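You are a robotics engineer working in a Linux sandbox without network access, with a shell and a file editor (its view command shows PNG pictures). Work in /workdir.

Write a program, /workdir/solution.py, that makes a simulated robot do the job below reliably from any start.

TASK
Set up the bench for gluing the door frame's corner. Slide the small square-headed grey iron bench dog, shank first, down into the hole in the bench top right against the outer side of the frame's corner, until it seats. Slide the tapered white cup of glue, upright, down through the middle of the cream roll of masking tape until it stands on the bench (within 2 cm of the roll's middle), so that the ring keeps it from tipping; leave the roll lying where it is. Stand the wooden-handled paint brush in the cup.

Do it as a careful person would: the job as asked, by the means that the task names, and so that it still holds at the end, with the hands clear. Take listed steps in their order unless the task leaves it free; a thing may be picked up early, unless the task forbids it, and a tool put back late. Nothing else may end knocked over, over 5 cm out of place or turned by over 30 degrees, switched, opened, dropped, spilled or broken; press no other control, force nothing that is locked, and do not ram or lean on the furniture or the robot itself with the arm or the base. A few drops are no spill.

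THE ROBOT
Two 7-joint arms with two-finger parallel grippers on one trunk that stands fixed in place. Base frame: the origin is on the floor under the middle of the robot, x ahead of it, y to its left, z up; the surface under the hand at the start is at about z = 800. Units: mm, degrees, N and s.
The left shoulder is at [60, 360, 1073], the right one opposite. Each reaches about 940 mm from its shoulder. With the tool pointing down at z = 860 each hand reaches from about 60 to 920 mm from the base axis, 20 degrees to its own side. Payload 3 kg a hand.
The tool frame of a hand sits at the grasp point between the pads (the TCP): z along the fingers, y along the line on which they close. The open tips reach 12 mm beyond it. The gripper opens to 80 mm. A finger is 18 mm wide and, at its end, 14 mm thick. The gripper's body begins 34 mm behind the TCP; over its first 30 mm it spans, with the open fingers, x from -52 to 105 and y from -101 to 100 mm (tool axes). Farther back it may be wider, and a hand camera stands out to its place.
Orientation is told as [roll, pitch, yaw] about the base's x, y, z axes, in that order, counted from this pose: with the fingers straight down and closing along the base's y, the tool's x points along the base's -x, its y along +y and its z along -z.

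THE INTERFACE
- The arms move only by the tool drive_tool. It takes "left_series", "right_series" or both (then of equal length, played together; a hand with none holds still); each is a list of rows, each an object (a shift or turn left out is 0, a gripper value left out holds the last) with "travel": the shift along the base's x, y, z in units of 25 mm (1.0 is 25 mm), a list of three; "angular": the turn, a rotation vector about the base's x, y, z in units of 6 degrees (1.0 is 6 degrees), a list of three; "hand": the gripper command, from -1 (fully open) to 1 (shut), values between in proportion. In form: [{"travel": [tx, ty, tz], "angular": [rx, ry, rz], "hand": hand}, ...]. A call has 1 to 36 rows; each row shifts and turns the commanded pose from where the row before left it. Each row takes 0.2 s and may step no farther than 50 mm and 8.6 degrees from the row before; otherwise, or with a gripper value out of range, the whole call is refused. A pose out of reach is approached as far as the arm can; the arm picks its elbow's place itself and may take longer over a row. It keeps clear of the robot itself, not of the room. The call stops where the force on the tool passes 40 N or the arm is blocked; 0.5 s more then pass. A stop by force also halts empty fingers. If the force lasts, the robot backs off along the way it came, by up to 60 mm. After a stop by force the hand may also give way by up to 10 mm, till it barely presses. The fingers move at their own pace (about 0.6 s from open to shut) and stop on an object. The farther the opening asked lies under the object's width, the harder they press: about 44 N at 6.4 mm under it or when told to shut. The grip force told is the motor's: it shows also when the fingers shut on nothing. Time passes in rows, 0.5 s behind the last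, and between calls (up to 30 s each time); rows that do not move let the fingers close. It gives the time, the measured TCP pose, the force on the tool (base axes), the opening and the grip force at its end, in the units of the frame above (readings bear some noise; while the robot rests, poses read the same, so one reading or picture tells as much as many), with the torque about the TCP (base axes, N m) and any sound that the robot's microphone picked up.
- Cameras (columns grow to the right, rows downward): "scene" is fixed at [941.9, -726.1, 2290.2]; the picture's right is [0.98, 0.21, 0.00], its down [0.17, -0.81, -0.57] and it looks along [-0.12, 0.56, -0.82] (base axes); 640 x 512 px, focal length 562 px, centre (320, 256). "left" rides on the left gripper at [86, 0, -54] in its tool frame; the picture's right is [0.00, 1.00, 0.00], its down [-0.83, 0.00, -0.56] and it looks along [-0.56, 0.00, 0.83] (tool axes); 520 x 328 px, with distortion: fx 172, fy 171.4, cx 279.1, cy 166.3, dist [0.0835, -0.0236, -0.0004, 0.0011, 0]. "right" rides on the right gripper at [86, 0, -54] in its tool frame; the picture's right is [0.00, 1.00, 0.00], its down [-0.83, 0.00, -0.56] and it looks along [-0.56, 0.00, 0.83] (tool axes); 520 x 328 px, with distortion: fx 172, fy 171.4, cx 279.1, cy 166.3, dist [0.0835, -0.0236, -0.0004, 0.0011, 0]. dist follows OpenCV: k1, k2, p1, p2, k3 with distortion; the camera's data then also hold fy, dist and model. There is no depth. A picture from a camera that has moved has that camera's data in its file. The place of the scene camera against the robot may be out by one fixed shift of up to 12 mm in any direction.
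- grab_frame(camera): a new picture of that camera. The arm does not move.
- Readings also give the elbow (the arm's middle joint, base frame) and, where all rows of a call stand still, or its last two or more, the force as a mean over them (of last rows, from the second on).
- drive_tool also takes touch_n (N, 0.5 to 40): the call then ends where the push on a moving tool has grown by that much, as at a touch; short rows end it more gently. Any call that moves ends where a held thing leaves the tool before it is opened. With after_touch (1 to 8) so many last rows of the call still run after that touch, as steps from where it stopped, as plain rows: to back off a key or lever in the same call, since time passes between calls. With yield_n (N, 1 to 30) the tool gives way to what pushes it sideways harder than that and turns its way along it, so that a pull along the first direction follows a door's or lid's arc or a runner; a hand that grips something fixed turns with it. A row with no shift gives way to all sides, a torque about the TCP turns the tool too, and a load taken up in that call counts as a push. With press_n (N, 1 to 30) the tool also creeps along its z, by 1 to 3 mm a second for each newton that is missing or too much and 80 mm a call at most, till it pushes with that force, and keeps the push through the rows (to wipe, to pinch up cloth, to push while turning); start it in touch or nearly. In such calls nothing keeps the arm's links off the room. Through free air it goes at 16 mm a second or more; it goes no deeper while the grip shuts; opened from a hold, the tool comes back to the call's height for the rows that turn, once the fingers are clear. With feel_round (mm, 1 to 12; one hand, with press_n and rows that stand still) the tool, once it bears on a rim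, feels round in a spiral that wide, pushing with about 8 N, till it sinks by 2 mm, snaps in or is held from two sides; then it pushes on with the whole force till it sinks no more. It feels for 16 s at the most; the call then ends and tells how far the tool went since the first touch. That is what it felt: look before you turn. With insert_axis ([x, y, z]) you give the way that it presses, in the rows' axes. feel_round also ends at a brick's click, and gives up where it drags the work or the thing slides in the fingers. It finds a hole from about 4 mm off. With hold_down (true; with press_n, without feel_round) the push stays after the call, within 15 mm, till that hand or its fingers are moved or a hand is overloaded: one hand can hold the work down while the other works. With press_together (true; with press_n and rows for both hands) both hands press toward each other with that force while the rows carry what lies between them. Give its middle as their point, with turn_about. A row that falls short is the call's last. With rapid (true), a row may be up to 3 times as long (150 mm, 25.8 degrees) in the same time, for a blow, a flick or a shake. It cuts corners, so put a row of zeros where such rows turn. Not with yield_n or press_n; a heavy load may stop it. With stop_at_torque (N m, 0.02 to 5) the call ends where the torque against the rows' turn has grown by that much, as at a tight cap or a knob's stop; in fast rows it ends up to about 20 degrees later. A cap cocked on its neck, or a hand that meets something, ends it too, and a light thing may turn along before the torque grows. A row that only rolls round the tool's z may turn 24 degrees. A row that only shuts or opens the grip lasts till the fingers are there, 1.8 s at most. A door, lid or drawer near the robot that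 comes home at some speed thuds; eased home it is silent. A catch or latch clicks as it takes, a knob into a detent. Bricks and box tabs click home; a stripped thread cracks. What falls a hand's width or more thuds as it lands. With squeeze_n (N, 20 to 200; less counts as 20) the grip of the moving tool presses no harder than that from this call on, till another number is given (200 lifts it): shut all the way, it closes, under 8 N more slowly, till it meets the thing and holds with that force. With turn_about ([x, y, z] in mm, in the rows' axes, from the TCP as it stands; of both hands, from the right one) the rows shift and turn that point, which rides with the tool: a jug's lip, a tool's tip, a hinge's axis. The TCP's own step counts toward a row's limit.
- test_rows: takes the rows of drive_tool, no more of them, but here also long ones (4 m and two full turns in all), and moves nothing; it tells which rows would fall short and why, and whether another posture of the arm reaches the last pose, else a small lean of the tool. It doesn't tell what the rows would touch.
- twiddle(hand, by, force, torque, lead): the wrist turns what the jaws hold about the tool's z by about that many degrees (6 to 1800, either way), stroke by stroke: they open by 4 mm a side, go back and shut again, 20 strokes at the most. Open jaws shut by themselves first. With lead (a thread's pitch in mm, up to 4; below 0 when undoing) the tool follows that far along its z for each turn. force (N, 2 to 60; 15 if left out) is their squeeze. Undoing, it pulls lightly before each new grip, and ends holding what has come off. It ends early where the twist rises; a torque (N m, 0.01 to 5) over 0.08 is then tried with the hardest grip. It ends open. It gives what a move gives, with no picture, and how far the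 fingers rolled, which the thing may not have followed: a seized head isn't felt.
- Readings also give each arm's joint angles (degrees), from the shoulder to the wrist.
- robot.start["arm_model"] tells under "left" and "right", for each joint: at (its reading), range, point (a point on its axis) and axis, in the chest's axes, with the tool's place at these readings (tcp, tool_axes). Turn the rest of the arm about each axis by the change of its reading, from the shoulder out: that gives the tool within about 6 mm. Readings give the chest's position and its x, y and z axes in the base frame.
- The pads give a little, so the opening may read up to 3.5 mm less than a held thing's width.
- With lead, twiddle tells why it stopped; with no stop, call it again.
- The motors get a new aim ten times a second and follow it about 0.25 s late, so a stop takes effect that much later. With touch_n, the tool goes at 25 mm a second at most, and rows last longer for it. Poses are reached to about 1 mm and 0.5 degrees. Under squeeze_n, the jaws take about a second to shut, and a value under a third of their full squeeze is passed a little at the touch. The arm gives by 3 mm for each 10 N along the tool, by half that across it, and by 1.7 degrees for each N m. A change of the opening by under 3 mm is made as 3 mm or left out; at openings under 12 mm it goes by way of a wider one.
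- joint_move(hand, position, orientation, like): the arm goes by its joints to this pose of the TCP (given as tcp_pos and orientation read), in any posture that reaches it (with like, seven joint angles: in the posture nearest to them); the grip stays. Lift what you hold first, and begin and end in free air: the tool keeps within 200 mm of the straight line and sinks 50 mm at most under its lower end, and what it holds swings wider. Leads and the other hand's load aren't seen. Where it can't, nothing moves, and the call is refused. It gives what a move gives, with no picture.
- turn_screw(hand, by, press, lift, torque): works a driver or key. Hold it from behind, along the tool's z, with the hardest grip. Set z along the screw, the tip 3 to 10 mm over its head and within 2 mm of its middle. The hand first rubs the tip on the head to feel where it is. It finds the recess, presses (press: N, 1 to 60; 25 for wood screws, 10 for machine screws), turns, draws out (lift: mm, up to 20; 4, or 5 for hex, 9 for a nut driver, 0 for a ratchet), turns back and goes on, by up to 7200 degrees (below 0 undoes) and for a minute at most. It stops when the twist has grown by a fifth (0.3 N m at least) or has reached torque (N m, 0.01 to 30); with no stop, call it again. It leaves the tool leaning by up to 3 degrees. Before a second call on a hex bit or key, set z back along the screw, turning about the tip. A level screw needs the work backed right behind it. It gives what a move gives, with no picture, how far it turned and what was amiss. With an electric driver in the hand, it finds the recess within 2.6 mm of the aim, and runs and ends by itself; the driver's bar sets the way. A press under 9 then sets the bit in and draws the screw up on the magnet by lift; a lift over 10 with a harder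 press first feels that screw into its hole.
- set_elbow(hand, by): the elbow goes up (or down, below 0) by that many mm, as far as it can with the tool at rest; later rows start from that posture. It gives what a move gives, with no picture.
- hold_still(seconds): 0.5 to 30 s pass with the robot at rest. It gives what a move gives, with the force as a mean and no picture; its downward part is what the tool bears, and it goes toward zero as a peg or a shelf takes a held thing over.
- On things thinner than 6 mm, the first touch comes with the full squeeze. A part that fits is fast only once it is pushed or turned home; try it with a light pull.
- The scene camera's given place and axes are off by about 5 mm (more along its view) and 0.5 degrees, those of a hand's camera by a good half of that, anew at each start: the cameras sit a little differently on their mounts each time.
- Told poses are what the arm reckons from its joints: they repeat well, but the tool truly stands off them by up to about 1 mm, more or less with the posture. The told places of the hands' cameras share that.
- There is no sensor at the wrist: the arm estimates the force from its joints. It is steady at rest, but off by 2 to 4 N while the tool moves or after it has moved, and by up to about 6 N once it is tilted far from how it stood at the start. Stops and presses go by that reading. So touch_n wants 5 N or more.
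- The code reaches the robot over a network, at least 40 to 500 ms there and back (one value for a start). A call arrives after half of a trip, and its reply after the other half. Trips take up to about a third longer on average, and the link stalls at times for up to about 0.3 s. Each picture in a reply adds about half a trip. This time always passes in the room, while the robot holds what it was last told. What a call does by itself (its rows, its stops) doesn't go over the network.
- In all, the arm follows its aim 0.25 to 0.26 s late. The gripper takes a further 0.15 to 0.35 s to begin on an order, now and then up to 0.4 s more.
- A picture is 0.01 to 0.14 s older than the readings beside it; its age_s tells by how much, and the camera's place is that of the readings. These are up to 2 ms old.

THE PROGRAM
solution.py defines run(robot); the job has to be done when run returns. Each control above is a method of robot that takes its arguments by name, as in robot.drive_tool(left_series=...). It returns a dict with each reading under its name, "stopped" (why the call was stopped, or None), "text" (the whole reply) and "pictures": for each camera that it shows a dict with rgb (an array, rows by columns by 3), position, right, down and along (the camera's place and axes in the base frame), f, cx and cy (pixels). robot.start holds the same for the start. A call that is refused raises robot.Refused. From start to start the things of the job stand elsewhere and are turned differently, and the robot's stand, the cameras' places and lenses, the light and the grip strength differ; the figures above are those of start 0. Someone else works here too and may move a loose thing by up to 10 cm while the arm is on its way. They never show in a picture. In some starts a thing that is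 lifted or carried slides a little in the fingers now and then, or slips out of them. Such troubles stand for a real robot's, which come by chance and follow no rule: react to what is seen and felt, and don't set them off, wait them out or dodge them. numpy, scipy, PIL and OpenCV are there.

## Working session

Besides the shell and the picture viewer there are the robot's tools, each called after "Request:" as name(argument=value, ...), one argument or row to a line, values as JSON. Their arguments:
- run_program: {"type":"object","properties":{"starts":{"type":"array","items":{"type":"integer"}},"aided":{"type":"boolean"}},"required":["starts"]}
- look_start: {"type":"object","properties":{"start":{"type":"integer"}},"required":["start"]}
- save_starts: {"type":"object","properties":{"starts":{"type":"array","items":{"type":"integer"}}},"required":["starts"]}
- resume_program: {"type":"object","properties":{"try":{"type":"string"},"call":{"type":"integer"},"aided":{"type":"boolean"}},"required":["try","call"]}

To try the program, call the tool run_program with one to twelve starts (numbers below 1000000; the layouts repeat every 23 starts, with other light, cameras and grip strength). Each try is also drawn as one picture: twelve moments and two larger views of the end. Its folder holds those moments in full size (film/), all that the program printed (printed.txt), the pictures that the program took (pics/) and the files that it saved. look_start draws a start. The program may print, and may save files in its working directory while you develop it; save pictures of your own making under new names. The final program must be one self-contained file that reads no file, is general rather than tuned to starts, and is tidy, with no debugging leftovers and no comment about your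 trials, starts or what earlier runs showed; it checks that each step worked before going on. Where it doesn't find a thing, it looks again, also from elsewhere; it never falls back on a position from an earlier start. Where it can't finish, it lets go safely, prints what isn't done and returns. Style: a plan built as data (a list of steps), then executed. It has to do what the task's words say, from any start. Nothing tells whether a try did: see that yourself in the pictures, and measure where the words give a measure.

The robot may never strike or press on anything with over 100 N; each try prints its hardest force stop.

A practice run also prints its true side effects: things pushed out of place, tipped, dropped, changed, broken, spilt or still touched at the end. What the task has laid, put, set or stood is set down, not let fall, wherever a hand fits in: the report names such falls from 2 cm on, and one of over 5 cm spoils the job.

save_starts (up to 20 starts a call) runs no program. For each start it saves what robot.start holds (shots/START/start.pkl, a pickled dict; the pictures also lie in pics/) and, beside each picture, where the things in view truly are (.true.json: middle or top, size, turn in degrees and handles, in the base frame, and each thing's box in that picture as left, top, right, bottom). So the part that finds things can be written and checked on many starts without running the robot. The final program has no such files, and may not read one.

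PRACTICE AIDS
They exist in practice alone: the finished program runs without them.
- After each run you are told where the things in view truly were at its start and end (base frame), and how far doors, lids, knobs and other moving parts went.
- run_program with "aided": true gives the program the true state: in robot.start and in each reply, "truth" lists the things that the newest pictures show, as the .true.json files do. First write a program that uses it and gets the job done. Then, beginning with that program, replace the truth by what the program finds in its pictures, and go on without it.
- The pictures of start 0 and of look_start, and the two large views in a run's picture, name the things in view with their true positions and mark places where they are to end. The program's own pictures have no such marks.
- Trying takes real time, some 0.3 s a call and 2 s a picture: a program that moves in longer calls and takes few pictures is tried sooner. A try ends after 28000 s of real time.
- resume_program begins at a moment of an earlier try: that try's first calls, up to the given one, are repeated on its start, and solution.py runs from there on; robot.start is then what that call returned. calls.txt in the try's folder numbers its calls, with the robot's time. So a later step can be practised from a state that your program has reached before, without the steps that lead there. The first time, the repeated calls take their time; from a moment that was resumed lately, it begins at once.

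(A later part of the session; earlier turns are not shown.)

Request:
run_program(
  starts=[157,158,159,160,162,163,164,165,166,167,168,169],
)

```text
start 157: the program ran to its end; ended at 446 s after 241 calls; force stops 0; side effects: none; picture: runs/053_start157/film.png
truly, at the start (base frame, mm): iron bench dog middle [550.0, -182.0, 837.0], turned 177.0 degrees; dog hole top [598.0, -80.0, 760.0], turned -90.0 degrees; glue cup middle [445.0, -107.0, 838.0], turned 21.0 degrees; bench end top [1080.0, 550.0, 800.0], turned -90.0 degrees; paint brush middle [583.0, 465.0, 808.0], turned 79.0 degrees; tape measure middle [537.0, -440.0, 833.0], turned -90.0 degrees; masking tape middle [670.0, 224.0, 812.0], turned -90.0 degrees
truly, at the end (base frame, mm): iron bench dog middle [597.0, -80.0, 797.0], turned 180.0 degrees; dog hole top [598.0, -80.0, 760.0], turned -90.0 degrees; glue cup middle [671.0, 224.0, 838.0], turned 23.0 degrees; bench end top [1080.0, 550.0, 800.0], turned -90.0 degrees; paint brush middle [676.0, 256.0, 908.0], turned -99.0 degrees; packing block middle [450.0, 700.0, 820.0], turned -90.0 degrees; packing block middle [300.0, 700.0, 820.0], turned -90.0 degrees; tape measure middle [537.0, -440.0, 833.0], turned -90.0 degrees
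stand the brush in the cup: the brush is not between the fingers
stand the brush in the cup: the left hand was stopped in row 4 (left hand): the held thing left the tool; the commanded pose is now the measured one
Done: the dog is seated, the cup stands in the roll and the brush in the cup.

start 158: the program ran to its end; ended at 477 s after 249 calls; force stops 0; side effects: none; picture: runs/053_start158/film.png
truly, at the start (base frame, mm): iron bench dog middle [491.0, -450.0, 837.0], turned -99.0 degrees; dog hole top [598.0, -80.0, 760.0], turned -90.0 degrees; glue cup middle [369.0, 165.0, 838.0], turned 86.0 degrees; bench end top [1080.0, 550.0, 800.0], turned -90.0 degrees; paint brush middle [522.0, 442.0, 808.0], turned -29.0 degrees; tape measure middle [537.0, -440.0, 833.0], turned -90.0 degrees; masking tape middle [745.0, 277.0, 812.0], turned -90.0 degrees
truly, at the end (base frame, mm): iron bench dog middle [599.0, -79.0, 797.0], turned -90.0 degrees; dog hole top [598.0, -80.0, 760.0], turned -90.0 degrees; glue cup middle [746.0, 276.0, 838.0], turned 82.0 degrees; bench end top [1080.0, 550.0, 800.0], turned -90.0 degrees; paint brush middle [743.0, 244.0, 908.0], turned 86.0 degrees; packing block middle [450.0, 700.0, 820.0], turned -90.0 degrees; packing block middle [300.0, 700.0, 820.0], turned -90.0 degrees; tape measure middle [537.0, -440.0, 833.0], turned -90.0 degrees
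stand the brush in the cup: the left hand was stopped in row 7 (left hand): the held thing left the tool; the commanded pose is now the measured one
stand the brush in the cup: the left hand was stopped in row 5 (left hand): the held thing left the tool; the commanded pose is now the measured one
Done: the dog is seated, the cup stands in the roll and the brush in the cup.

start 159: the program ran to its end; ended at 323 s after 188 calls; force stops 0; side effects: none; picture: runs/053_start159/film.png
truly, at the start (base frame, mm): iron bench dog middle [463.0, -179.0, 837.0], turned -3.0 degrees; dog hole top [598.0, -80.0, 760.0], turned -90.0 degrees; glue cup middle [413.0, 278.0, 838.0], turned 66.0 degrees; bench end top [1080.0, 550.0, 800.0], turned -90.0 degrees; paint brush middle [509.0, 450.0, 808.0], turned -120.0 degrees
truly, at the end (base frame, mm): iron bench dog middle [599.0, -79.0, 797.0], turned -1.0 degrees; dog hole top [598.0, -80.0, 760.0], turned -90.0 degrees; glue cup middle [803.0, 203.0, 838.0], turned 98.0 degrees; bench end top [1080.0, 550.0, 800.0], turned -90.0 degrees; paint brush middle [802.0, 236.0, 908.0], turned -88.0 degrees; packing block middle [450.0, 700.0, 820.0], turned -90.0 degrees; packing block middle [300.0, 700.0, 820.0], turned -90.0 degrees; tape measure middle [537.0, -440.0, 833.0], turned -90.0 degrees
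Done: the dog is seated, the cup stands in the roll and the brush in the cup.

start 160: the program ran to its end; ended at 723 s after 455 calls; force stops 0; side effects: none; picture: runs/053_start160/film.png
truly, at the start (base frame, mm): iron bench dog middle [567.0, -391.0, 837.0], turned 83.0 degrees; dog hole top [598.0, -180.0, 760.0], turned -90.0 degrees; glue cup middle [723.0, 125.0, 838.0], turned 121.0 degrees; bench end top [1080.0, 450.0, 800.0], turned -90.0 degrees; paint brush middle [281.0, 110.0, 808.0], turned -55.0 degrees; masking tape middle [677.0, 393.0, 812.0], turned -90.0 degrees
truly, at the end (base frame, mm): iron bench dog middle [598.0, -179.0, 797.0], turned 90.0 degrees; dog hole top [598.0, -180.0, 760.0], turned -90.0 degrees; glue cup middle [677.0, 394.0, 838.0], turned 120.0 degrees; bench end top [1080.0, 450.0, 800.0], turned -90.0 degrees; paint brush middle [683.0, 362.0, 908.0], turned 101.0 degrees; packing block middle [450.0, 600.0, 820.0], turned -90.0 degrees; packing block middle [300.0, 600.0, 820.0], turned -90.0 degrees; tape measure middle [537.0, -540.0, 833.0], turned -90.0 degrees
stand the brush in the cup: the right hand was stopped in row 5 (right hand): the held thing left the tool; the commanded pose is now the measured one
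stand the brush in the cup: the brush is not between the fingers
stand the brush in the cup: the left hand was stopped in row 4 (left hand): the held thing left the tool; the commanded pose is now the measured one
stand the brush in the cup: the left hand was stopped in row 4 (left hand): the held thing left the tool; the commanded pose is now the measured one
stand the brush in the cup: the left hand was stopped in row 5 (left hand): the held thing left the tool; the commanded pose is now the measured one
stand the brush in the cup: the left hand was stopped in row 4 (left hand): the held thing left the tool; the commanded pose is now the measured one
Done: the dog is seated, the cup stands in the roll and the brush in the cup.

start 162: the program ran to its end; ended at 328 s after 185 calls; force stops 0; side effects: none; picture: runs/053_start162/film.png
truly, at the start (base frame, mm): iron bench dog middle [536.0, -276.0, 837.0], turned -17.0 degrees; dog hole top [598.0, -180.0, 760.0], turned -90.0 degrees; glue cup middle [589.0, 156.0, 838.0], turned 80.0 degrees; bench end top [1080.0, 450.0, 800.0], turned -90.0 degrees; paint brush middle [373.0, -4.0, 808.0], turned 135.0 degrees; tape measure middle [537.0, -540.0, 833.0], turned -90.0 degrees; masking tape middle [882.0, 209.0, 812.0], turned -90.0 degrees
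truly, at the end (base frame, mm): iron bench dog middle [597.0, -181.0, 797.0], turned -1.0 degrees; dog hole top [598.0, -180.0, 760.0], turned -90.0 degrees; glue cup middle [882.0, 209.0, 838.0], turned 80.0 degrees; bench end top [1080.0, 450.0, 800.0], turned -90.0 degrees; paint brush middle [860.0, 232.0, 908.0], turned -46.0 degrees; packing block middle [450.0, 600.0, 820.0], turned -90.0 degrees; packing block middle [300.0, 600.0, 820.0], turned -90.0 degrees; tape measure middle [537.0, -540.0, 833.0], turned -90.0 degrees
Done: the dog is seated, the cup stands in the roll and the brush in the cup.

start 163: the program ran to its end; ended at 319 s after 179 calls; force stops 0; side effects: none; picture: runs/053_start163/film.png
truly, at the start (base frame, mm): iron bench dog middle [502.0, -207.0, 837.0], turned -65.0 degrees; dog hole top [598.0, -80.0, 760.0], turned -90.0 degrees; glue cup middle [496.0, 149.0, 838.0], turned -40.0 degrees; bench end top [1080.0, 550.0, 800.0], turned -90.0 degrees; paint brush middle [544.0, 465.0, 808.0], turned 34.0 degrees; masking tape middle [690.0, 305.0, 812.0], turned -90.0 degrees
truly, at the end (base frame, mm): iron bench dog middle [597.0, -80.0, 797.0], turned -89.0 degrees; dog hole top [598.0, -80.0, 760.0], turned -90.0 degrees; glue cup middle [689.0, 304.0, 838.0], turned -41.0 degrees; bench end top [1080.0, 550.0, 800.0], turned -90.0 degrees; paint brush middle [687.0, 335.0, 908.0], turned -86.0 degrees; packing block middle [450.0, 700.0, 820.0], turned -90.0 degrees; packing block middle [300.0, 700.0, 820.0], turned -90.0 degrees; tape measure middle [537.0, -440.0, 833.0], turned -90.0 degrees
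Done: the dog is seated, the cup stands in the roll and the brush in the cup.

start 164: the program ran to its end; ended at 434 s after 224 calls; force stops 0; side effects: none; picture: runs/053_start164/film.png
truly, at the start (base frame, mm): iron bench dog middle [462.0, -401.0, 837.0], turned 8.0 degrees; dog hole top [598.0, -80.0, 760.0], turned -90.0 degrees; glue cup middle [403.0, 257.0, 838.0], turned -177.0 degrees; bench end top [1080.0, 550.0, 800.0], turned -90.0 degrees; paint brush middle [272.0, 397.0, 808.0], turned 107.0 degrees
truly, at the end (base frame, mm): iron bench dog middle [598.0, -79.0, 797.0], turned 0.0 degrees; dog hole top [598.0, -80.0, 760.0], turned -90.0 degrees; glue cup middle [776.0, 391.0, 838.0], turned -176.0 degrees; bench end top [1080.0, 550.0, 800.0], turned -90.0 degrees; paint brush middle [767.0, 421.0, 908.0], turned -72.0 degrees; packing block middle [450.0, 700.0, 820.0], turned -90.0 degrees; packing block middle [300.0, 700.0, 820.0], turned -90.0 degrees; tape measure middle [537.0, -440.0, 833.0], turned -90.0 degrees
Done: the dog is seated, the cup stands in the roll and the brush in the cup.

start 165: the program ran to its end; ended at 312 s after 180 calls; force stops 0; side effects: none; picture: runs/053_start165/film.png
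truly, at the start (base frame, mm): iron bench dog middle [581.0, -384.0, 837.0], turned 48.0 degrees; dog hole top [598.0, -130.0, 760.0], turned -90.0 degrees; glue cup middle [503.0, -155.0, 838.0], turned -85.0 degrees; bench end top [1080.0, 500.0, 800.0], turned -90.0 degrees; paint brush middle [311.0, 230.0, 808.0], turned -151.0 degrees; masking tape middle [661.0, 336.0, 812.0], turned -90.0 degrees; tape measure middle [537.0, -490.0, 833.0], turned -90.0 degrees
truly, at the end (base frame, mm): iron bench dog middle [588.0, -267.0, 814.0], turned -160.0 degrees; dog hole top [598.0, -130.0, 760.0], turned -90.0 degrees; glue cup middle [440.0, -131.0, 838.0], turned -85.0 degrees; bench end top [1080.0, 500.0, 800.0], turned -90.0 degrees; paint brush middle [311.0, 230.0, 808.0], turned -151.0 degrees; packing block middle [450.0, 650.0, 820.0], turned -90.0 degrees; packing block middle [300.0, 650.0, 820.0], turned -90.0 degrees; tape measure middle [537.0, -490.0, 833.0], turned -90.0 degrees
seat the bench dog in the hole: the right hand was stopped in row 4 (right hand): the held thing left the tool; the commanded pose is now the measured one
seat the bench dog in the hole: the right hand was stopped in row 7 (right hand): the held thing left the tool; the commanded pose is now the measured one
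seat the bench dog in the hole: the right hand was stopped in row 6 (right hand): the held thing left the tool; the commanded pose is now the measured one
seat the bench dog in the hole: no hand can get at the bench dog
seat the bench dog in the hole: no hand can get at the bench dog
seat the bench dog in the hole: no hand can get at the bench dog
Not done: seat the bench dog in the hole; stand the cup in the tape roll; stand the brush in the cup.

start 166: the program ran to its end; ended at 284 s after 185 calls; force stops 0; side effects: none; picture: runs/053_start166/film.png
truly, at the start (base frame, mm): iron bench dog middle [462.0, -296.0, 837.0], turned -126.0 degrees; dog hole top [598.0, -130.0, 760.0], turned -90.0 degrees; glue cup middle [450.0, -89.0, 838.0], turned -15.0 degrees; bench end top [1080.0, 500.0, 800.0], turned -90.0 degrees; paint brush middle [462.0, 348.0, 808.0], turned 137.0 degrees; masking tape middle [662.0, 223.0, 812.0], turned -90.0 degrees; tape measure middle [537.0, -490.0, 833.0], turned -90.0 degrees
truly, at the end (base frame, mm): iron bench dog middle [599.0, -130.0, 797.0], turned -90.0 degrees; dog hole top [598.0, -130.0, 760.0], turned -90.0 degrees; glue cup middle [663.0, 224.0, 838.0], turned -15.0 degrees; bench end top [1080.0, 500.0, 800.0], turned -90.0 degrees; paint brush middle [639.0, 245.0, 908.0], turned -42.0 degrees; packing block middle [450.0, 650.0, 820.0], turned -90.0 degrees; packing block middle [300.0, 650.0, 820.0], turned -90.0 degrees; tape measure middle [537.0, -490.0, 833.0], turned -90.0 degrees
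Done: the dog is seated, the cup stands in the roll and the brush in the cup.

start 167: the program ran to its end; ended at 857 s after 477 calls; force stops 0; side effects: glue brush was dropped, not set down; picture: runs/053_start167/film.png
truly, at the start (base frame, mm): iron bench dog middle [616.0, -268.0, 837.0], turned -56.0 degrees; dog hole top [648.0, -30.0, 760.0], turned -90.0 degrees; glue cup middle [332.0, 148.0, 838.0], turned 161.0 degrees; bench end top [1130.0, 600.0, 800.0], turned -90.0 degrees; paint brush middle [544.0, 430.0, 808.0], turned 109.0 degrees
truly, at the end (base frame, mm): glue cup middle [966.0, 256.0, 838.0], turned -80.0 degrees; bench end top [1130.0, 600.0, 800.0], turned -90.0 degrees; paint brush middle [985.0, 99.0, 831.0], turned 139.0 degrees; packing block middle [350.0, 750.0, 820.0], turned -90.0 degrees; packing block middle [500.0, 750.0, 820.0], turned -90.0 degrees; tape measure middle [587.0, -390.0, 833.0], turned -90.0 degrees
seat the bench dog in the hole: the right hand was stopped in row 5 (right hand): the held thing left the tool; the commanded pose is now the measured one
stand the brush in the cup: the left hand was stopped in row 16 (left hand): the held thing left the tool; the commanded pose is now the measured one
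stand the brush in the cup: the brush went down beside the cup
stand the brush in the cup: the brush is nowhere to be seen
stand the brush in the cup: the brush is nowhere to be seen
stand the brush in the cup: the brush is nowhere to be seen
Not done: stand the brush in the cup.

start 168: the program ran to its end; ended at 315 s after 181 calls; force stops 0; side effects: none; picture: runs/053_start168/film.png
truly, at the start (base frame, mm): iron bench dog middle [595.0, -357.0, 837.0], turned 180.0 degrees; dog hole top [648.0, -230.0, 760.0], turned -90.0 degrees; glue cup middle [724.0, -19.0, 838.0], turned -21.0 degrees; bench end top [1130.0, 400.0, 800.0], turned -90.0 degrees; paint brush middle [584.0, 92.0, 808.0], turned 118.0 degrees; masking tape middle [756.0, 193.0, 812.0], turned -90.0 degrees; tape measure middle [587.0, -590.0, 833.0], turned -90.0 degrees
truly, at the end (base frame, mm): iron bench dog middle [649.0, -231.0, 797.0], turned -180.0 degrees; dog hole top [648.0, -230.0, 760.0], turned -90.0 degrees; glue cup middle [758.0, 194.0, 838.0], turned -20.0 degrees; bench end top [1130.0, 400.0, 800.0], turned -90.0 degrees; paint brush middle [743.0, 222.0, 908.0], turned -63.0 degrees; packing block middle [350.0, 550.0, 820.0], turned -90.0 degrees; packing block middle [500.0, 550.0, 820.0], turned -90.0 degrees; tape measure middle [587.0, -590.0, 833.0], turned -90.0 degrees
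Done: the dog is seated, the cup stands in the roll and the brush in the cup.

start 169: the program ran to its end; ended at 348 s after 181 calls; force stops 0; side effects: none; picture: runs/053_start169/film.png
truly, at the start (base frame, mm): iron bench dog middle [523.0, -331.0, 837.0], turned -92.0 degrees; dog hole top [598.0, -130.0, 760.0], turned -90.0 degrees; glue cup middle [503.0, -119.0, 838.0], turned 127.0 degrees; bench end top [1080.0, 500.0, 800.0], turned -90.0 degrees; paint brush middle [478.0, 99.0, 808.0], turned 131.0 degrees; tape measure middle [537.0, -490.0, 833.0], turned -90.0 degrees
truly, at the end (base frame, mm): iron bench dog middle [597.0, -130.0, 797.0], turned -91.0 degrees; dog hole top [598.0, -130.0, 760.0], turned -90.0 degrees; glue cup middle [830.0, 325.0, 838.0], turned 126.0 degrees; bench end top [1080.0, 500.0, 800.0], turned -90.0 degrees; paint brush middle [809.0, 349.0, 908.0], turned -49.0 degrees; packing block middle [450.0, 650.0, 820.0], turned -90.0 degrees; packing block middle [300.0, 650.0, 820.0], turned -90.0 degrees; tape measure middle [537.0, -490.0, 833.0], turned -90.0 degrees
Done: the dog is seated, the cup stands in the roll and the brush in the cup.
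```

View /workdir/runs/053_start167/film.png

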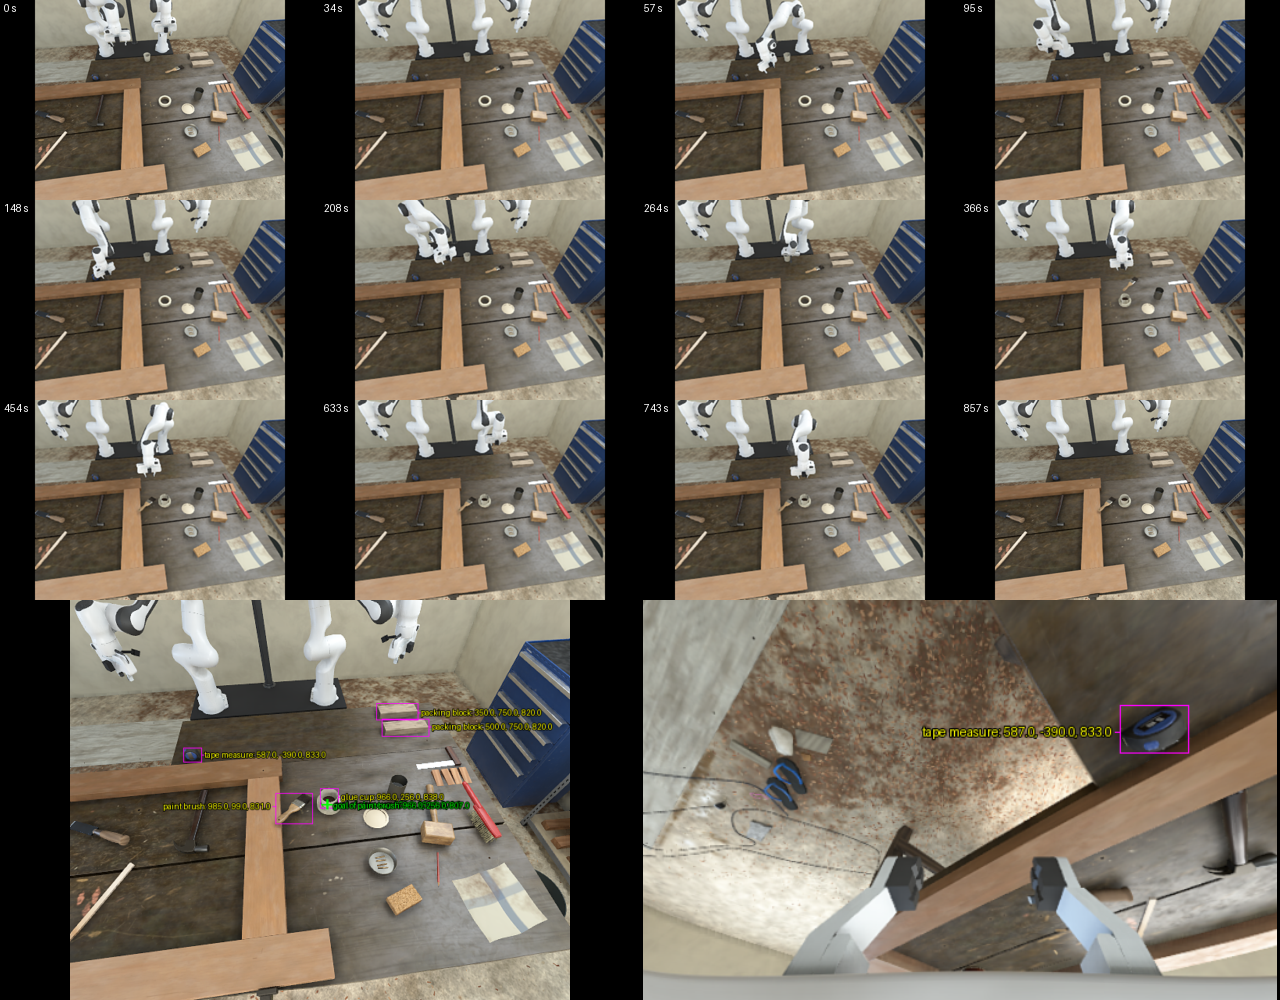

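```bash
cd /workdir/runs; ls 053_start167 053_start167/film; ls 053_start167/pics | grep png | xargs; sed -n 1,5p 053_start167/calls.txt; sed -n 200,265p 053_start167/calls.txt | xargs -d'\n' -n6; cat 053_start167/printed.txt
```

```text
053_start167:
calls.txt
film
film.png
pics
printed.txt
solution.py

053_start167/film:
00_0s.png
01_34s.png
02_57s.png
03_95s.png
04_148s.png
05_208s.png
06_264s.png
07_366s.png
08_454s.png
09_633s.png
10_743s.png
11_857s.png
000_left.png 000_right.png 000_scene.png 005_right.png 011_right.png 018_right.png 024_right.png 034_left.png 041_left.png 047_left.png 053_left.png 059_left.png 063_left.png 073_right.png 077_right.png 081_right.png 085_right.png 092_right.png 104_right.png 108_right.png 115_right.png 131_right.png 137_right.png 146_left.png 149_left.png 155_left.png 158_left.png 165_left.png 170_left.png 174_left.png 186_left.png 189_left.png 194_left.png 198_left.png 204_left.png 209_left.png 219_left.png 222_left.png 227_left.png 230_left.png 234_left.png 240_left.png 244_left.png 249_left.png 262_left.png 266_left.png 271_left.png 274_left.png 277_left.png 280_left.png 284_left.png 287_left.png 290_left.png 293_left.png 296_left.png 302_left.png 305_left.png 311_right.png 320_left.png 323_left.png 327_right.png 330_right.png 334_right.png 340_left.png 345_left.png 348_left.png 354_left.png 359_left.png 362_left.png 367_left.png 370_left.png 374_left.png 377_left.png 380_left.png 383_left.png 386_left.png 391_left.png 395_left.png 401_right.png 407_left.png 410_left.png 415_right.png 418_right.png 421_right.png 427_left.png 432_left.png 435_left.png 441_left.png 446_left.png 449_left.png 452_left.png 455_left.png 458_left.png 461_left.png 465_left.png 468_left.png 471_left.png 476_left.png 479_left.png 486_right.png 492_left.png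 495_left.png 499_right.png 502_right.png 505_right.png 512_left.png 517_left.png 520_left.png 525_left.png
1 3.5 s drive_tool
2 5.5 s drive_tool
3 6.9 s hold_still
4 7.2 s grab_frame
5 9.2 s drive_tool
200 372.4 s joint_move 201 374.6 s drive_tool 202 375.6 s drive_tool 203 377.0 s hold_still 204 377.3 s grab_frame 205 378.5 s drive_tool
206 382.1 s drive_tool 207 383.5 s hold_still 208 383.8 s grab_frame 209 385.5 s drive_tool 210 392.9 s drive_tool 211 394.2 s hold_still
212 394.6 s grab_frame 213 396.0 s drive_tool 214 401.4 s drive_tool 215 405.9 s drive_tool 216 407.5 s drive_tool 217 411.4 s drive_tool
218 412.9 s drive_tool 219 414.1 s drive_tool 220 416.6 s drive_tool 221 420.6 s joint_move 222 422.4 s drive_tool 223 423.8 s hold_still
224 424.1 s grab_frame 225 426.0 s drive_tool 226 427.4 s hold_still 227 427.7 s grab_frame 228 429.8 s drive_tool 229 432.4 s joint_move
230 434.0 s drive_tool 231 435.3 s hold_still 232 435.6 s grab_frame 233 438.8 s drive_tool 234 440.1 s hold_still 235 440.4 s grab_frame
236 443.3 s drive_tool 237 444.6 s hold_still 238 445.0 s grab_frame 239 447.1 s drive_tool 240 448.4 s hold_still 241 448.7 s grab_frame
242 453.9 s drive_tool 243 455.1 s hold_still 244 455.5 s grab_frame 245 457.9 s drive_tool 246 459.2 s hold_still 247 459.5 s grab_frame
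248 462.6 s drive_tool 249 463.9 s hold_still 250 464.2 s grab_frame 251 468.4 s drive_tool 252 469.7 s hold_still 253 470.0 s grab_frame
254 474.1 s drive_tool 255 475.3 s hold_still 256 475.7 s grab_frame 257 477.5 s drive_tool 258 479.8 s joint_move 259 481.0 s drive_tool
260 482.3 s hold_still 261 482.7 s grab_frame 262 487.2 s drive_tool 263 488.6 s hold_still 264 488.9 s grab_frame 265 492.8 s drive_tool
seat the bench dog in the hole: the right hand was stopped in row 5 (right hand): the held thing left the tool; the commanded pose is now the measured one
stand the brush in the cup: the left hand was stopped in row 16 (left hand): the held thing left the tool; the commanded pose is now the measured one
stand the brush in the cup: the brush went down beside the cup
stand the brush in the cup: the brush is nowhere to be seen
stand the brush in the cup: the brush is nowhere to be seen
stand the brush in the cup: the brush is nowhere to be seen
Not done: stand the brush in the cup.
```

```bash
cd /workdir; cat dev/parts/30_task.py
```

```text
# ---------------------------------------------------------------- the job

PARKED = {"left": Pose(np.array([380.0, 680.0, 1150.0]), pointing(45)),
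          "right": Pose(np.array([380.0, -600.0, 1150.0]), pointing(-40))}
# Where to look over the bench from: the arm, the tool's x and y, and its lean. The first five make up the survey.
LOOKOUTS = [("left", 720, 330, 0), ("left", 500, 420, 15), ("left", 500, 100, 15), ("right", 520, -60, 15),
            ("right", 520, -330, 15), ("right", 400, -150, 25), ("right", 400, -450, 25), ("left", 400, 250, 25),
            ("left", 420, 540, 25), ("left", 740, 100, 0), ("left", 700, 540, 0)]


def best_attested(found):
    """The sightings, those first that are well supported and borne out by others."""
    def evidence(one):
        return sum(other.support ** 3 for other in found if other.shape is one.shape and other.apart(one) < 15)
    return sorted(found, key=lambda one: (-evidence(one), -one.support))


class Job:
    def __init__(self, robot):
        readings = dict(robot.start)
        self.left, self.right = (Arm(robot, side, readings) for side in ("left", "right"))
        self.bench = Bench()
        self.holding = None

    # ------------------------------------------------------------ looking

    def go(self, arm, poses):
        """Take the empty hand to the first of the poses that it reaches with ease; the other one makes room."""
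        options = []
        for pose in poses:
            angles = arm.joints.posture(pose)
            options.append((arm.joints.strain(angles), pose, angles))
            if options[-1][0] < 0.2:
                break
        _, pose, angles = min(options, key=lambda option: option[0])
        if angles is None:
            raise OutOfReach(f"the {arm.side} hand cannot reach there")
        self.park(self.left if arm is self.right else self.right)
        arm.travel(pose, angles, self.bench.safe_level())

    def park(self, arm):
        if not self.is_parked(arm):
            arm.travel(PARKED[arm.side], arm.joints.posture(PARKED[arm.side]), self.bench.safe_level())

    def is_parked(self, arm):
        return norm(arm.pose.p - PARKED[arm.side].p) < 10

    def look_at(self, arm, point, distance, yaw=0, leans=(0, 15, 30, -15, 45, -30, -45)):
        poses = (arm.viewpoint(point, yaw + extra, lean, distance) for extra in (0, -15, 15) for lean in leans)
        self.go(arm, (raised(pose, self.bench.safe_level()) for pose in poses))
        return arm.look()

    def look_out(self, side, x, y, lean):
        arm = getattr(self, side)
        self.go(arm, [raised(Pose(np.array([x, y, BENCH + 280]), pointing(0, lean)), self.bench.safe_level())])
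        return arm.look()

    def plausible(self, view, name):
        """What may be the named thing in the view: not what would stand where another thing does."""
        return [one for one in sightings(view, SHAPES[name]) if self.bench.gap(one.middle[None] * (1, 1, 0), name) > 5]

    def keep_track(self, view, but):
        """Follow the other things that the view shows have been moved; tell whether there are any."""
        moved = False
        for name in ("cup", "tape roll"):
            known = self.bench.things.get(name)
            if known and name != but and refine([view], known.shape, known.pose).support < 0.35:
                for one in self.plausible(view, name)[:1]:
                    if one.support > 0.75 and 15 < one.apart(known) < 130:
                        moved = self.bench.note(one)
        return bool(moved)

    def arms_for(self, thing):
        """Both arms, the one better placed for the thing first."""
        if thing.middle[1] < (250 if thing.shape.name == "bench dog" else -250):
            return self.right, self.left
        return self.left, self.right

    def confirm(self, guess):
        """Look closely from one side and the other until two pictures agree on the thing, or give None."""
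        name, earlier = guess.shape.name, []
        for shift in (-55, 55, -80, 80):
            try:
                view = self.look_at(self.arms_for(guess)[0], guess.middle + shift * Y, 260 if name == "brush" else 210)
            except OutOfReach:
                continue
            found = [one for one in sightings(view, SHAPES[name]) if one.apart(guess) < 220]
            agreed = [refine([view, other_view], one.shape, one.pose)
                      for one in found for other_view, other in earlier
                      if other.shape is one.shape and one.apart(other) < 5
                      and norm(view.camera.p - other_view.camera.p) > 70]
            best = max(agreed, key=lambda one: one.support, default=None)
            if best and best.support > 0.6:
                self.bench.note(best)
                self.keep_track(view, name)
                return best
            earlier += [(view, one) for one in found]
            promising = max((one for _, one in earlier), key=lambda one: one.support, default=None)
            if promising and promising.support > 0.72:
                guess = promising
            elif shift > 0:
                break
        return None

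    def find(self, name):
        """Find a thing where it was last seen, else anywhere on the bench."""
        last = self.bench.things.get(name)
        if last and (found := self.confirm(last)):
            return found
        near = last.middle[:2] if last else np.array([600, 0])
        lookouts = sorted(LOOKOUTS, key=lambda lookout: norm(near - lookout[1:3]))
        guesses, tried = [], []
        for lookout in lookouts:
            guesses += self.plausible(self.look_out(*lookout), name)
            for guess in best_attested(guesses):
                worth_it = guess.support > 0.8 or (lookout is lookouts[-1] and len(tried) < 5)
                if worth_it and all(guess.apart(other) > 40 for other in tried):
                    tried.append(guess)
                    if found := self.confirm(guess):
                        return found
        raise DeadEnd(f"the {name} is nowhere to be seen")

    def find_dog(self):
        """Find the dog. If it is not where it was, or seems to overhang the frame, it may be leaning."""
        corner, last = self.bench.things["frame"].pose, self.bench.things.get("bench dog")
        if last:
            dog = self.confirm(last)
            if dog and CORNER.block.sideways((corner.inverse() @ dog.pose)(dog.shape.block.points())).min() > -3:
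                return dog
            y = min(corner.inverse()((dog or last).middle)[1], FRAME_END)
            views = [self.look_at(self.right, corner([0, y + shift, 35]), 210) for shift in (-55, 55)]
            rests = [rest.shifted(along * Y) for rest in AGAINST_FRAME for along in np.arange(y - 100, y + 100, 4)]
            leaning = best_tilted(views, LEANING_DOG, [corner @ rest for rest in rests + COCKED])
            if leaning.support > 0.45:
                return self.bench.note(leaning)
        return self.find("bench dog")

    def find_brush(self):
        """Find the brush. If it does not lie flat where it was, one of its ends may have come to rest on something."""
        last = self.bench.things["brush"]
        flat = self.confirm(last)
        if flat and flat.support > 0.8:
            return flat
        middle = (flat or last).middle
        with suppress(OutOfReach):
            views = [self.look_at(self.arms_for(last)[0], middle + shift * Y, 280) for shift in (-55, 55)]
            poses = [pose @ propped_up(tilt).shifted((along, across, 0)) for view in views
                     for pose in candidates(view, BRUSH, 2) for tilt in range(-24, 25, 6)
                     for along in range(-16, 17, 4) for across in range(-12, 13, 4)]
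            brush = best_tilted(views, BRUSH, poses) if poses else None
            if brush and brush.support > 0.6:
                if brush.middle[2] < BENCH + BRUSH.block.top / 2 + 4:
                    brush = flat or refine(views, BRUSH, on_bench(*brush.pose.p[:2], brush.yaw))
                return self.bench.note(brush)
        return flat or self.find("brush")

    def calibrate(self, arm, corner, views):
        """Measure the frame's corner and how the arm's camera sits on its mount, from several sides at once."""
        def place(values):
            for view in views:
                view.mount_error = values[3:]
            return slid(corner.pose, values)

        views = views + [self.look_at(arm, corner.pose.p + 20 * Y, 210, yaw, (-10, 0, -25)) for yaw in (-45, 0, 45)]
        values, support = fit(views, CORNER, place, np.array([10, 10, 1, 3, 3, 4, 0.3, 0.3, 0.3]), (10, 6, 3, 2))
        if support < 0.6:
            raise Setback(f"the {arm.side} camera's pictures of the frame's corner do not agree")
        arm.mount_error = values[3:]
        return Sighting(CORNER, place(values), support)

    # ------------------------------------------------------------ handling

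    def pick_up(self, transfer):
        """Grip the thing after a look from just above it; if it could be caught at a wrong place, after another."""
        arm, grip, shape = transfer.arm, transfer.grip, transfer.thing.shape
        self.bench.misses[grip] += 1
        self.park(self.left if arm is self.right else self.right)
        hover = transfer.pick.at_height(max(transfer.pick.p[2], BENCH + shape.block.top, BENCH + 45) + 40)
        arm.travel(hover, transfer.angles, self.bench.safe_level())
        arm.grip(grip.opening)
        view = arm.look()
        seen = refine([view], shape, transfer.thing.pose, (8, 5, 3))
        if seen.support < 0.4 or seen.apart(transfer.thing) > 6:
            raise Setback(f"the {shape.name} has moved")
        if self.keep_track(view, shape.name):
            raise Setback(f"something near the {shape.name} has moved")
        transfer.thing = seen
        arm.move(transfer.pick.at_height(hover.p[2]))
        arm.feel(transfer.pick, speed=25)
        if arm.pose.p[2] > transfer.pick.p[2] + 4:
            raise Setback(f"the hand met something on its way down to the {shape.name}")
        if shape in (CUP, BRUSH):
            seen = refine([arm.look()], shape, transfer.thing.pose, (12, 8, 5, 3))
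            if seen.support < 0.25 or seen.apart(transfer.thing) > 6:
                raise Setback(f"the {shape.name} is not between the fingers")
        transfer.grip = replace(grip, tool=transfer.thing.pose.inverse() @ arm.pose)
        arm.grip(0)
        self.holding = Holding(transfer, [])
        self.check_hold()
        self.bench.misses.clear()

    def has_hold(self):
        transfer = self.holding.transfer
        return abs(transfer.arm.opening - transfer.grip.width) < min(4, 0.6 * transfer.grip.width)

    def check_hold(self):
        if not self.has_hold():
            raise Setback(f"the {self.holding.transfer.thing.shape.name} is not in the fingers")

    def carry(self, transfer):
        self.holding.trail = self.bench.route(transfer)
        transfer.arm.move(*self.holding.trail, speed=110, spin=35)
        self.check_hold()

    def regard_load(self, transfer, view):
        """Allow for how the thing has slid and swivelled in the fingers."""
        def place(values):
            return view.tool @ Pose(values[:3], turn(swivel * Y + values[3:])) @ transfer.grip.tool.inverse()

        fits = []
        for swivel in (0, -4, 4, -8, 8, -13, 13):
            values, support = fit([view], transfer.thing.shape, place, np.array([2, 1, 1, 1, 3, 1]), (12, 6, 3))
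            fits.append((support - abs(swivel + values[4]) / 200, place(values)))
        support, pose = max(fits, key=lambda one: one[0])
        if support > 0.4:
            transfer.grip = replace(transfer.grip, tool=pose.inverse() @ view.tool)

    def lower(self, transfer, below, above):
        """Take the held thing straight down until it rests, at most so far below or above its target's height.

        The force reading drifts while the arm moves, so an early touch counts only if it is felt again.
        """
        arm, place = transfer.arm, transfer.place
        arm.move(place.at_height(arm.pose.p[2]), speed=60)
        if not (arm.feel(place.shifted(7 * Z)) and arm.feel(place.shifted(7 * Z), speed=12)):
            arm.feel(place.shifted(-below * Z), speed=6)
        self.check_hold()
        if arm.pose.p[2] > place.p[2] + above:
            raise Setback(f"the {transfer.thing.shape.name} met something on its way down")

    def let_go(self, opening, rests_as):
        """Open the fingers, and note where the thing now rests."""
        self.holding.transfer.arm.grip(opening)
        self.holding = None
        self.bench.note(rests_as)

    def shift(self, transfer, shape):
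        """Put a thing down on a free spot. It will rest in the shape given, unless it swivels as it is tipped."""
        self.pick_up(transfer)
        self.carry(transfer)
        self.lower(transfer, 8, 55 if transfer.target.tip else 8)
        rest = on_bench(*transfer.target.point[:2], transfer.thing.yaw + transfer.swing)
        self.let_go(transfer.grip.opening, Sighting(shape, rest))
        transfer.arm.rise(self.bench.safe_level())

    def shift_aside(self, thing):
        """Shift a thing to a freer spot; tell whether a hand could get at it."""
        grips = GRIPS[thing.shape] + SHIFTING_GRIPS.get(thing.shape, [])
        spots = self.bench.free_spots(thing, least=50)
        transfer = self.bench.best_transfer(thing, grips, spots, self.arms_for(thing), 5.0)
        if transfer:
            self.shift(transfer, thing.shape)
        return transfer is not None

    def make_way(self, thing, targets):
        """A transfer of the thing to one of the targets; failing one, make room for it and give None."""
        transfer = self.bench.best_transfer(thing, GRIPS[thing.shape], targets, self.arms_for(thing), 2.0)
        if transfer or self.shift_aside(thing):
            return transfer
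        hemmed_in = thing.shape.name == "bench dog" and thing.apart(self.bench.things["cup"]) < 180
        if not (hemmed_in and self.shift_aside(self.find("cup"))):
            raise DeadEnd(f"no hand can get at the {thing.shape.name}")
        return None

    def recover(self):
        """After a setback: put back what is still held, and take the hands up."""
        if self.holding:
            transfer, trail = self.holding.transfer, self.holding.trail
            arm, thing = transfer.arm, transfer.thing
            arm.drive([{}] * 4)
            if self.has_hold() and trail:
                reached = int(np.argmin([norm((pose.p - arm.pose.p)[:2]) for pose in trail]))
                arm.drive(arm.rows([arm.pose.at_height(trail[reached].p[2])] + trail[reached::-1], 110, 35))
                if self.has_hold():
                    arm.feel(transfer.pick.shifted(-5 * Z), speed=12)
            below = thing.pose.shifted((arm.pose.p - transfer.pick.p) * (1, 1, 0))
            self.let_go(transfer.grip.opening, replace(thing, pose=below))
        for arm in (self.left, self.right):
            arm.rise(self.bench.safe_level())

    # ------------------------------------------------------------ the steps and their checks

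    def measure_corner(self):
        for lookout in LOOKOUTS[3:7]:
            view = self.look_out(*lookout)
            for corner in sightings(view, [CORNER], 0.65)[:1]:
                corner = self.calibrate(self.right, corner, [view])
                self.calibrate(self.left, corner, [])
                self.bench.note(corner)
                return

    def corner_is_known(self):
        return "frame" in self.bench.things

    def survey(self):
        views = [self.look_out(*lookout) for lookout in LOOKOUTS[:5]]
        if blue := blue_thing(views[-1]):
            self.bench.note(blue)
        for name in SHAPES:
            for one in best_attested([one for view in views for one in self.plausible(view, name)])[:1]:
                self.bench.note(one)
        for name in ("tape roll", "cup", "brush"):
            if name not in self.bench.things:
                self.find(name)

    def things_are_known(self):
        return {"tape roll", "cup", "brush"} <= set(self.bench.things)

    def seat_dog(self):
        dog = self.find_dog()
        if dog.shape is not DOG:
            self.right_dog(dog)
            return
        corner = self.bench.things["frame"]
        hole = Target(corner.pose.p - SHANK * Z, square_with=corner.yaw, approach=corner.pose.R @ (-18 * X))
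        transfer = self.make_way(dog, [hole])
        if transfer is None:
            return
        self.pick_up(transfer)
        self.carry(transfer)
        arm, seat = transfer.arm, transfer.place
        over_hole = seat.shifted((SHANK + 7) * Z)
        arm.move(over_hole.shifted(hole.approach), over_hole, speed=50)
        arm.move(over_hole)
        if not arm.feel(seat.shifted((SHANK - 6) * Z), speed=8):
            arm.feel(seat.shifted(2 * Z))
        if arm.pose.p[2] > seat.p[2] + 6:
            arm.drive([{}] * 5, press_n=10, feel_round=6, insert_axis=[0, 0, -1])
        if arm.pose.p[2] < seat.p[2] + SHANK - 8:
            arm.feel(arm.pose.at_height(seat.p[2] - 6), speed=8, force=10)
        self.check_hold()
        if arm.pose.p[2] > seat.p[2] + 6:
            raise Setback("the bench dog did not go down into the hole")
        self.let_go(transfer.grip.opening, Sighting(SEATED_DOG, corner.pose))
        arm.rise(self.bench.safe_level())

    def right_dog(self, dog):
        """Tip a fallen dog onto its foot on a free spot; from standing on its head, onto its side first."""
        foot, tip, rests_as = {LEANING_DOG: ((0, 0, 0), 0, DOG), LYING_DOG: ((57.5, 0, 14), 90, DOG),
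                               UPTURNED_DOG: ((14, 0, 17.5), 90, LYING_DOG)}[dog.shape]
        if transfer := self.make_way(dog, self.bench.free_spots(dog, foot, tip)):
            self.shift(transfer, rests_as)

    def dog_is_seated(self):
        if not self.bench.is_near("bench dog", "frame"):
            return False
        corner = self.bench.things["frame"]
        views = [self.look_at(self.right, corner.pose.p + 35 * Z, 170, yaw, (0, -15)) for yaw in (-30, 30)]
        dog = refine(views, SEATED_DOG, corner.pose)
        if dog.support < 0.6 or norm(dog.pose.p - corner.pose.p) > 3:
            return False
        self.bench.note(dog)
        return True

    def stand_cup(self):
        roll, cup = self.find("tape roll"), self.find("cup")
        if cup.apart(roll) < 12:
            return
        transfer = self.make_way(cup, [Target(roll.pose.p)])
        if transfer is None:
            return
        self.pick_up(transfer)
        self.carry(transfer)
        arm = transfer.arm
        for _ in range(5):
            view = arm.look()
            found = [refine([view], ROLL, roll.pose)]
            if found[0].support < 0.4:
                found = [one for one in sightings(view, [ROLL], 0.4) if one.apart(roll) < 140]
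            if not found:
                raise Setback("the tape roll is no longer below the cup")
            moved, roll = found[0].apart(roll), self.bench.note(found[0])
            transfer.target = Target(roll.pose.p)
            if moved < 4:
                break
            arm.move(transfer.place.at_height(arm.pose.p[2]), speed=80)
        self.regard_load(transfer, view)
        self.lower(transfer, 8, 8)
        self.let_go(24, Sighting(CUP, roll.pose))
        arm.rise(self.bench.safe_level())

    def cup_stands(self):
        """Whether the cup stands on the bench in the middle of the roll."""
        if not self.bench.is_near("cup", "tape roll"):
            return False
        last = self.bench.things["tape roll"]
        views = [self.look_at(self.left, last.middle + shift * Y, 240) for shift in (-55, 55)]
        cup = refine(views, CUP_IN_ROLL, last.pose, (12, 8, 5, 3))
        roll = refine(views, ROLL_ROUND_CUP, cup.pose, (8, 5, 3))
        if cup.support < 0.55 or roll.support < 0.35 or cup.apart(roll) > 12:
            return False
        self.bench.note(cup)
        self.bench.note(roll)
        return True

    def stand_brush(self):
        brush = self.find_brush()
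        cup = self.bench.things["cup"]
        floor = Target(cup.pose.p + CUP_FLOOR * Z, BRUSH_TIP, tip=90, withdrawal=100)
        transfer = self.make_way(brush, [floor])
        if transfer is None:
            return
        self.pick_up(transfer)
        self.carry(transfer)
        arm = transfer.arm
        self.regard_load(transfer, arm.look())
        back = -heading(bearing(arm.pose.R @ Z))
        transfer.target = replace(floor, point=floor.point - 5 * back)
        self.lower(transfer, 14, 14)
        if arm.pose.p[2] < transfer.place.p[2] - CUP_FLOOR + 2:
            raise Setback("the brush went down beside the cup")
        tip = (arm.pose @ transfer.grip.tool.inverse())(BRUSH_TIP)
        arm.move(Pose(tip + 1.5 * Z, turn(8 * np.cross(Z, back))) @ arm.pose.shifted(-tip), speed=30, spin=12)
        self.let_go(52, Sighting(STANDING_BRUSH, cup.pose))
        self.lay_against_rim(arm, back)

    def lay_against_rim(self, arm, back):
        """The brush's handle leans on the open hand. Back off slowly, anew as long as that leaves it rocking."""
        start = arm.pose
        arm.move(start.shifted(30 * back), speed=10)
        for _ in range(4):
            if arm.sees_all_at_rest():
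                break
            arm.move(start.shifted(-8 * back), speed=25)
            arm.move(start.shifted(30 * back), speed=10)
        arm.move(start.shifted(55 * back + 15 * Z), start.shifted(85 * back + 60 * Z), speed=80, slack=25)
        arm.rise(self.bench.safe_level())

    def brush_stands(self):
        """Whether a pair of views shows the brush in the cup, at rest. Till it is seen lying, the hands keep high."""
        if not self.bench.is_near("brush", "cup"):
            return False
        cup = self.bench.things["cup"].pose
        self.bench.note(Sighting(STANDING_BRUSH, cup))
        for lean, span in ((-20, 90), (-35, 120), (-20, 160), (0, 150)):
            views = [self.look_at(self.left, cup.p + 90 * Z + shift * Y, 320, leans=(lean, lean + 10, lean - 10, 15))
                     for shift in (-span, span)]
            if shows_brush_in(views, cup):
                return self.left.sees_all_at_rest()
        return False

    def clear_hands(self):
        for arm in (self.left, self.right):
            self.park(arm)

    def hands_are_clear(self):
        return self.is_parked(self.left) and self.is_parked(self.right)


@dataclass
class Step:
    """A part of the job: how to have a go at it, how to see that it is done, and how often to try.

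    rests_on is an earlier step that a failed try may have undone.
    """
    text: str
    act: Callable
    is_done: Callable
    tries: int = 3
    rests_on: "Step" = None


PLAN = [
    Step("find the dog hole at the frame's corner", Job.measure_corner, Job.corner_is_known),
    Step("look over the bench", Job.survey, Job.things_are_known),
    Step("seat the bench dog in the hole", Job.seat_dog, Job.dog_is_seated, tries=30),
    CUP_STEP := Step("stand the cup in the tape roll", Job.stand_cup, Job.cup_stands, tries=8),
    Step("stand the brush in the cup", Job.stand_brush, Job.brush_stands, tries=25, rests_on=CUP_STEP),
    Step("take the hands clear", Job.clear_hands, Job.hands_are_clear),
]


def checks_out(job, step, troubles):
    """Whether a step is seen to be done. A look that could not be had is tried again."""
    for _ in range(3):
        try:
            return step.is_done(job)
        except troubles as trouble:
            print(f"{step.text}, checking: {trouble}")
    return False


def carry_out(job, step, troubles):
    """Try a step until it is seen to be done. Gives None then, else the first step that is left undone."""
    dead_ends = 0
    for _ in range(step.tries):
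        try:
            step.act(job)
        except troubles as trouble:
            print(f"{step.text}: {trouble}")
            dead_ends += isinstance(trouble, DeadEnd)
            with suppress(*troubles):
                job.recover()
        if checks_out(job, step, troubles):
            return None
        if step.rests_on and not checks_out(job, step.rests_on, troubles):
            if undone := carry_out(job, step.rests_on, troubles):
                return undone
        if dead_ends == 3:
            break
    return step


def run(robot):
    job, troubles = Job(robot), (Setback, robot.Refused)
    for step in PLAN:
        if undone := carry_out(job, step, troubles):
            with suppress(*troubles):
                job.clear_hands()
            left_over = PLAN[PLAN.index(undone):-1] or [undone]
            print("Not done: " + "; ".join(step.text for step in left_over) + ".")
            return
    print("Done: the dog is seated, the cup stands in the roll and the brush in the cup.")
```

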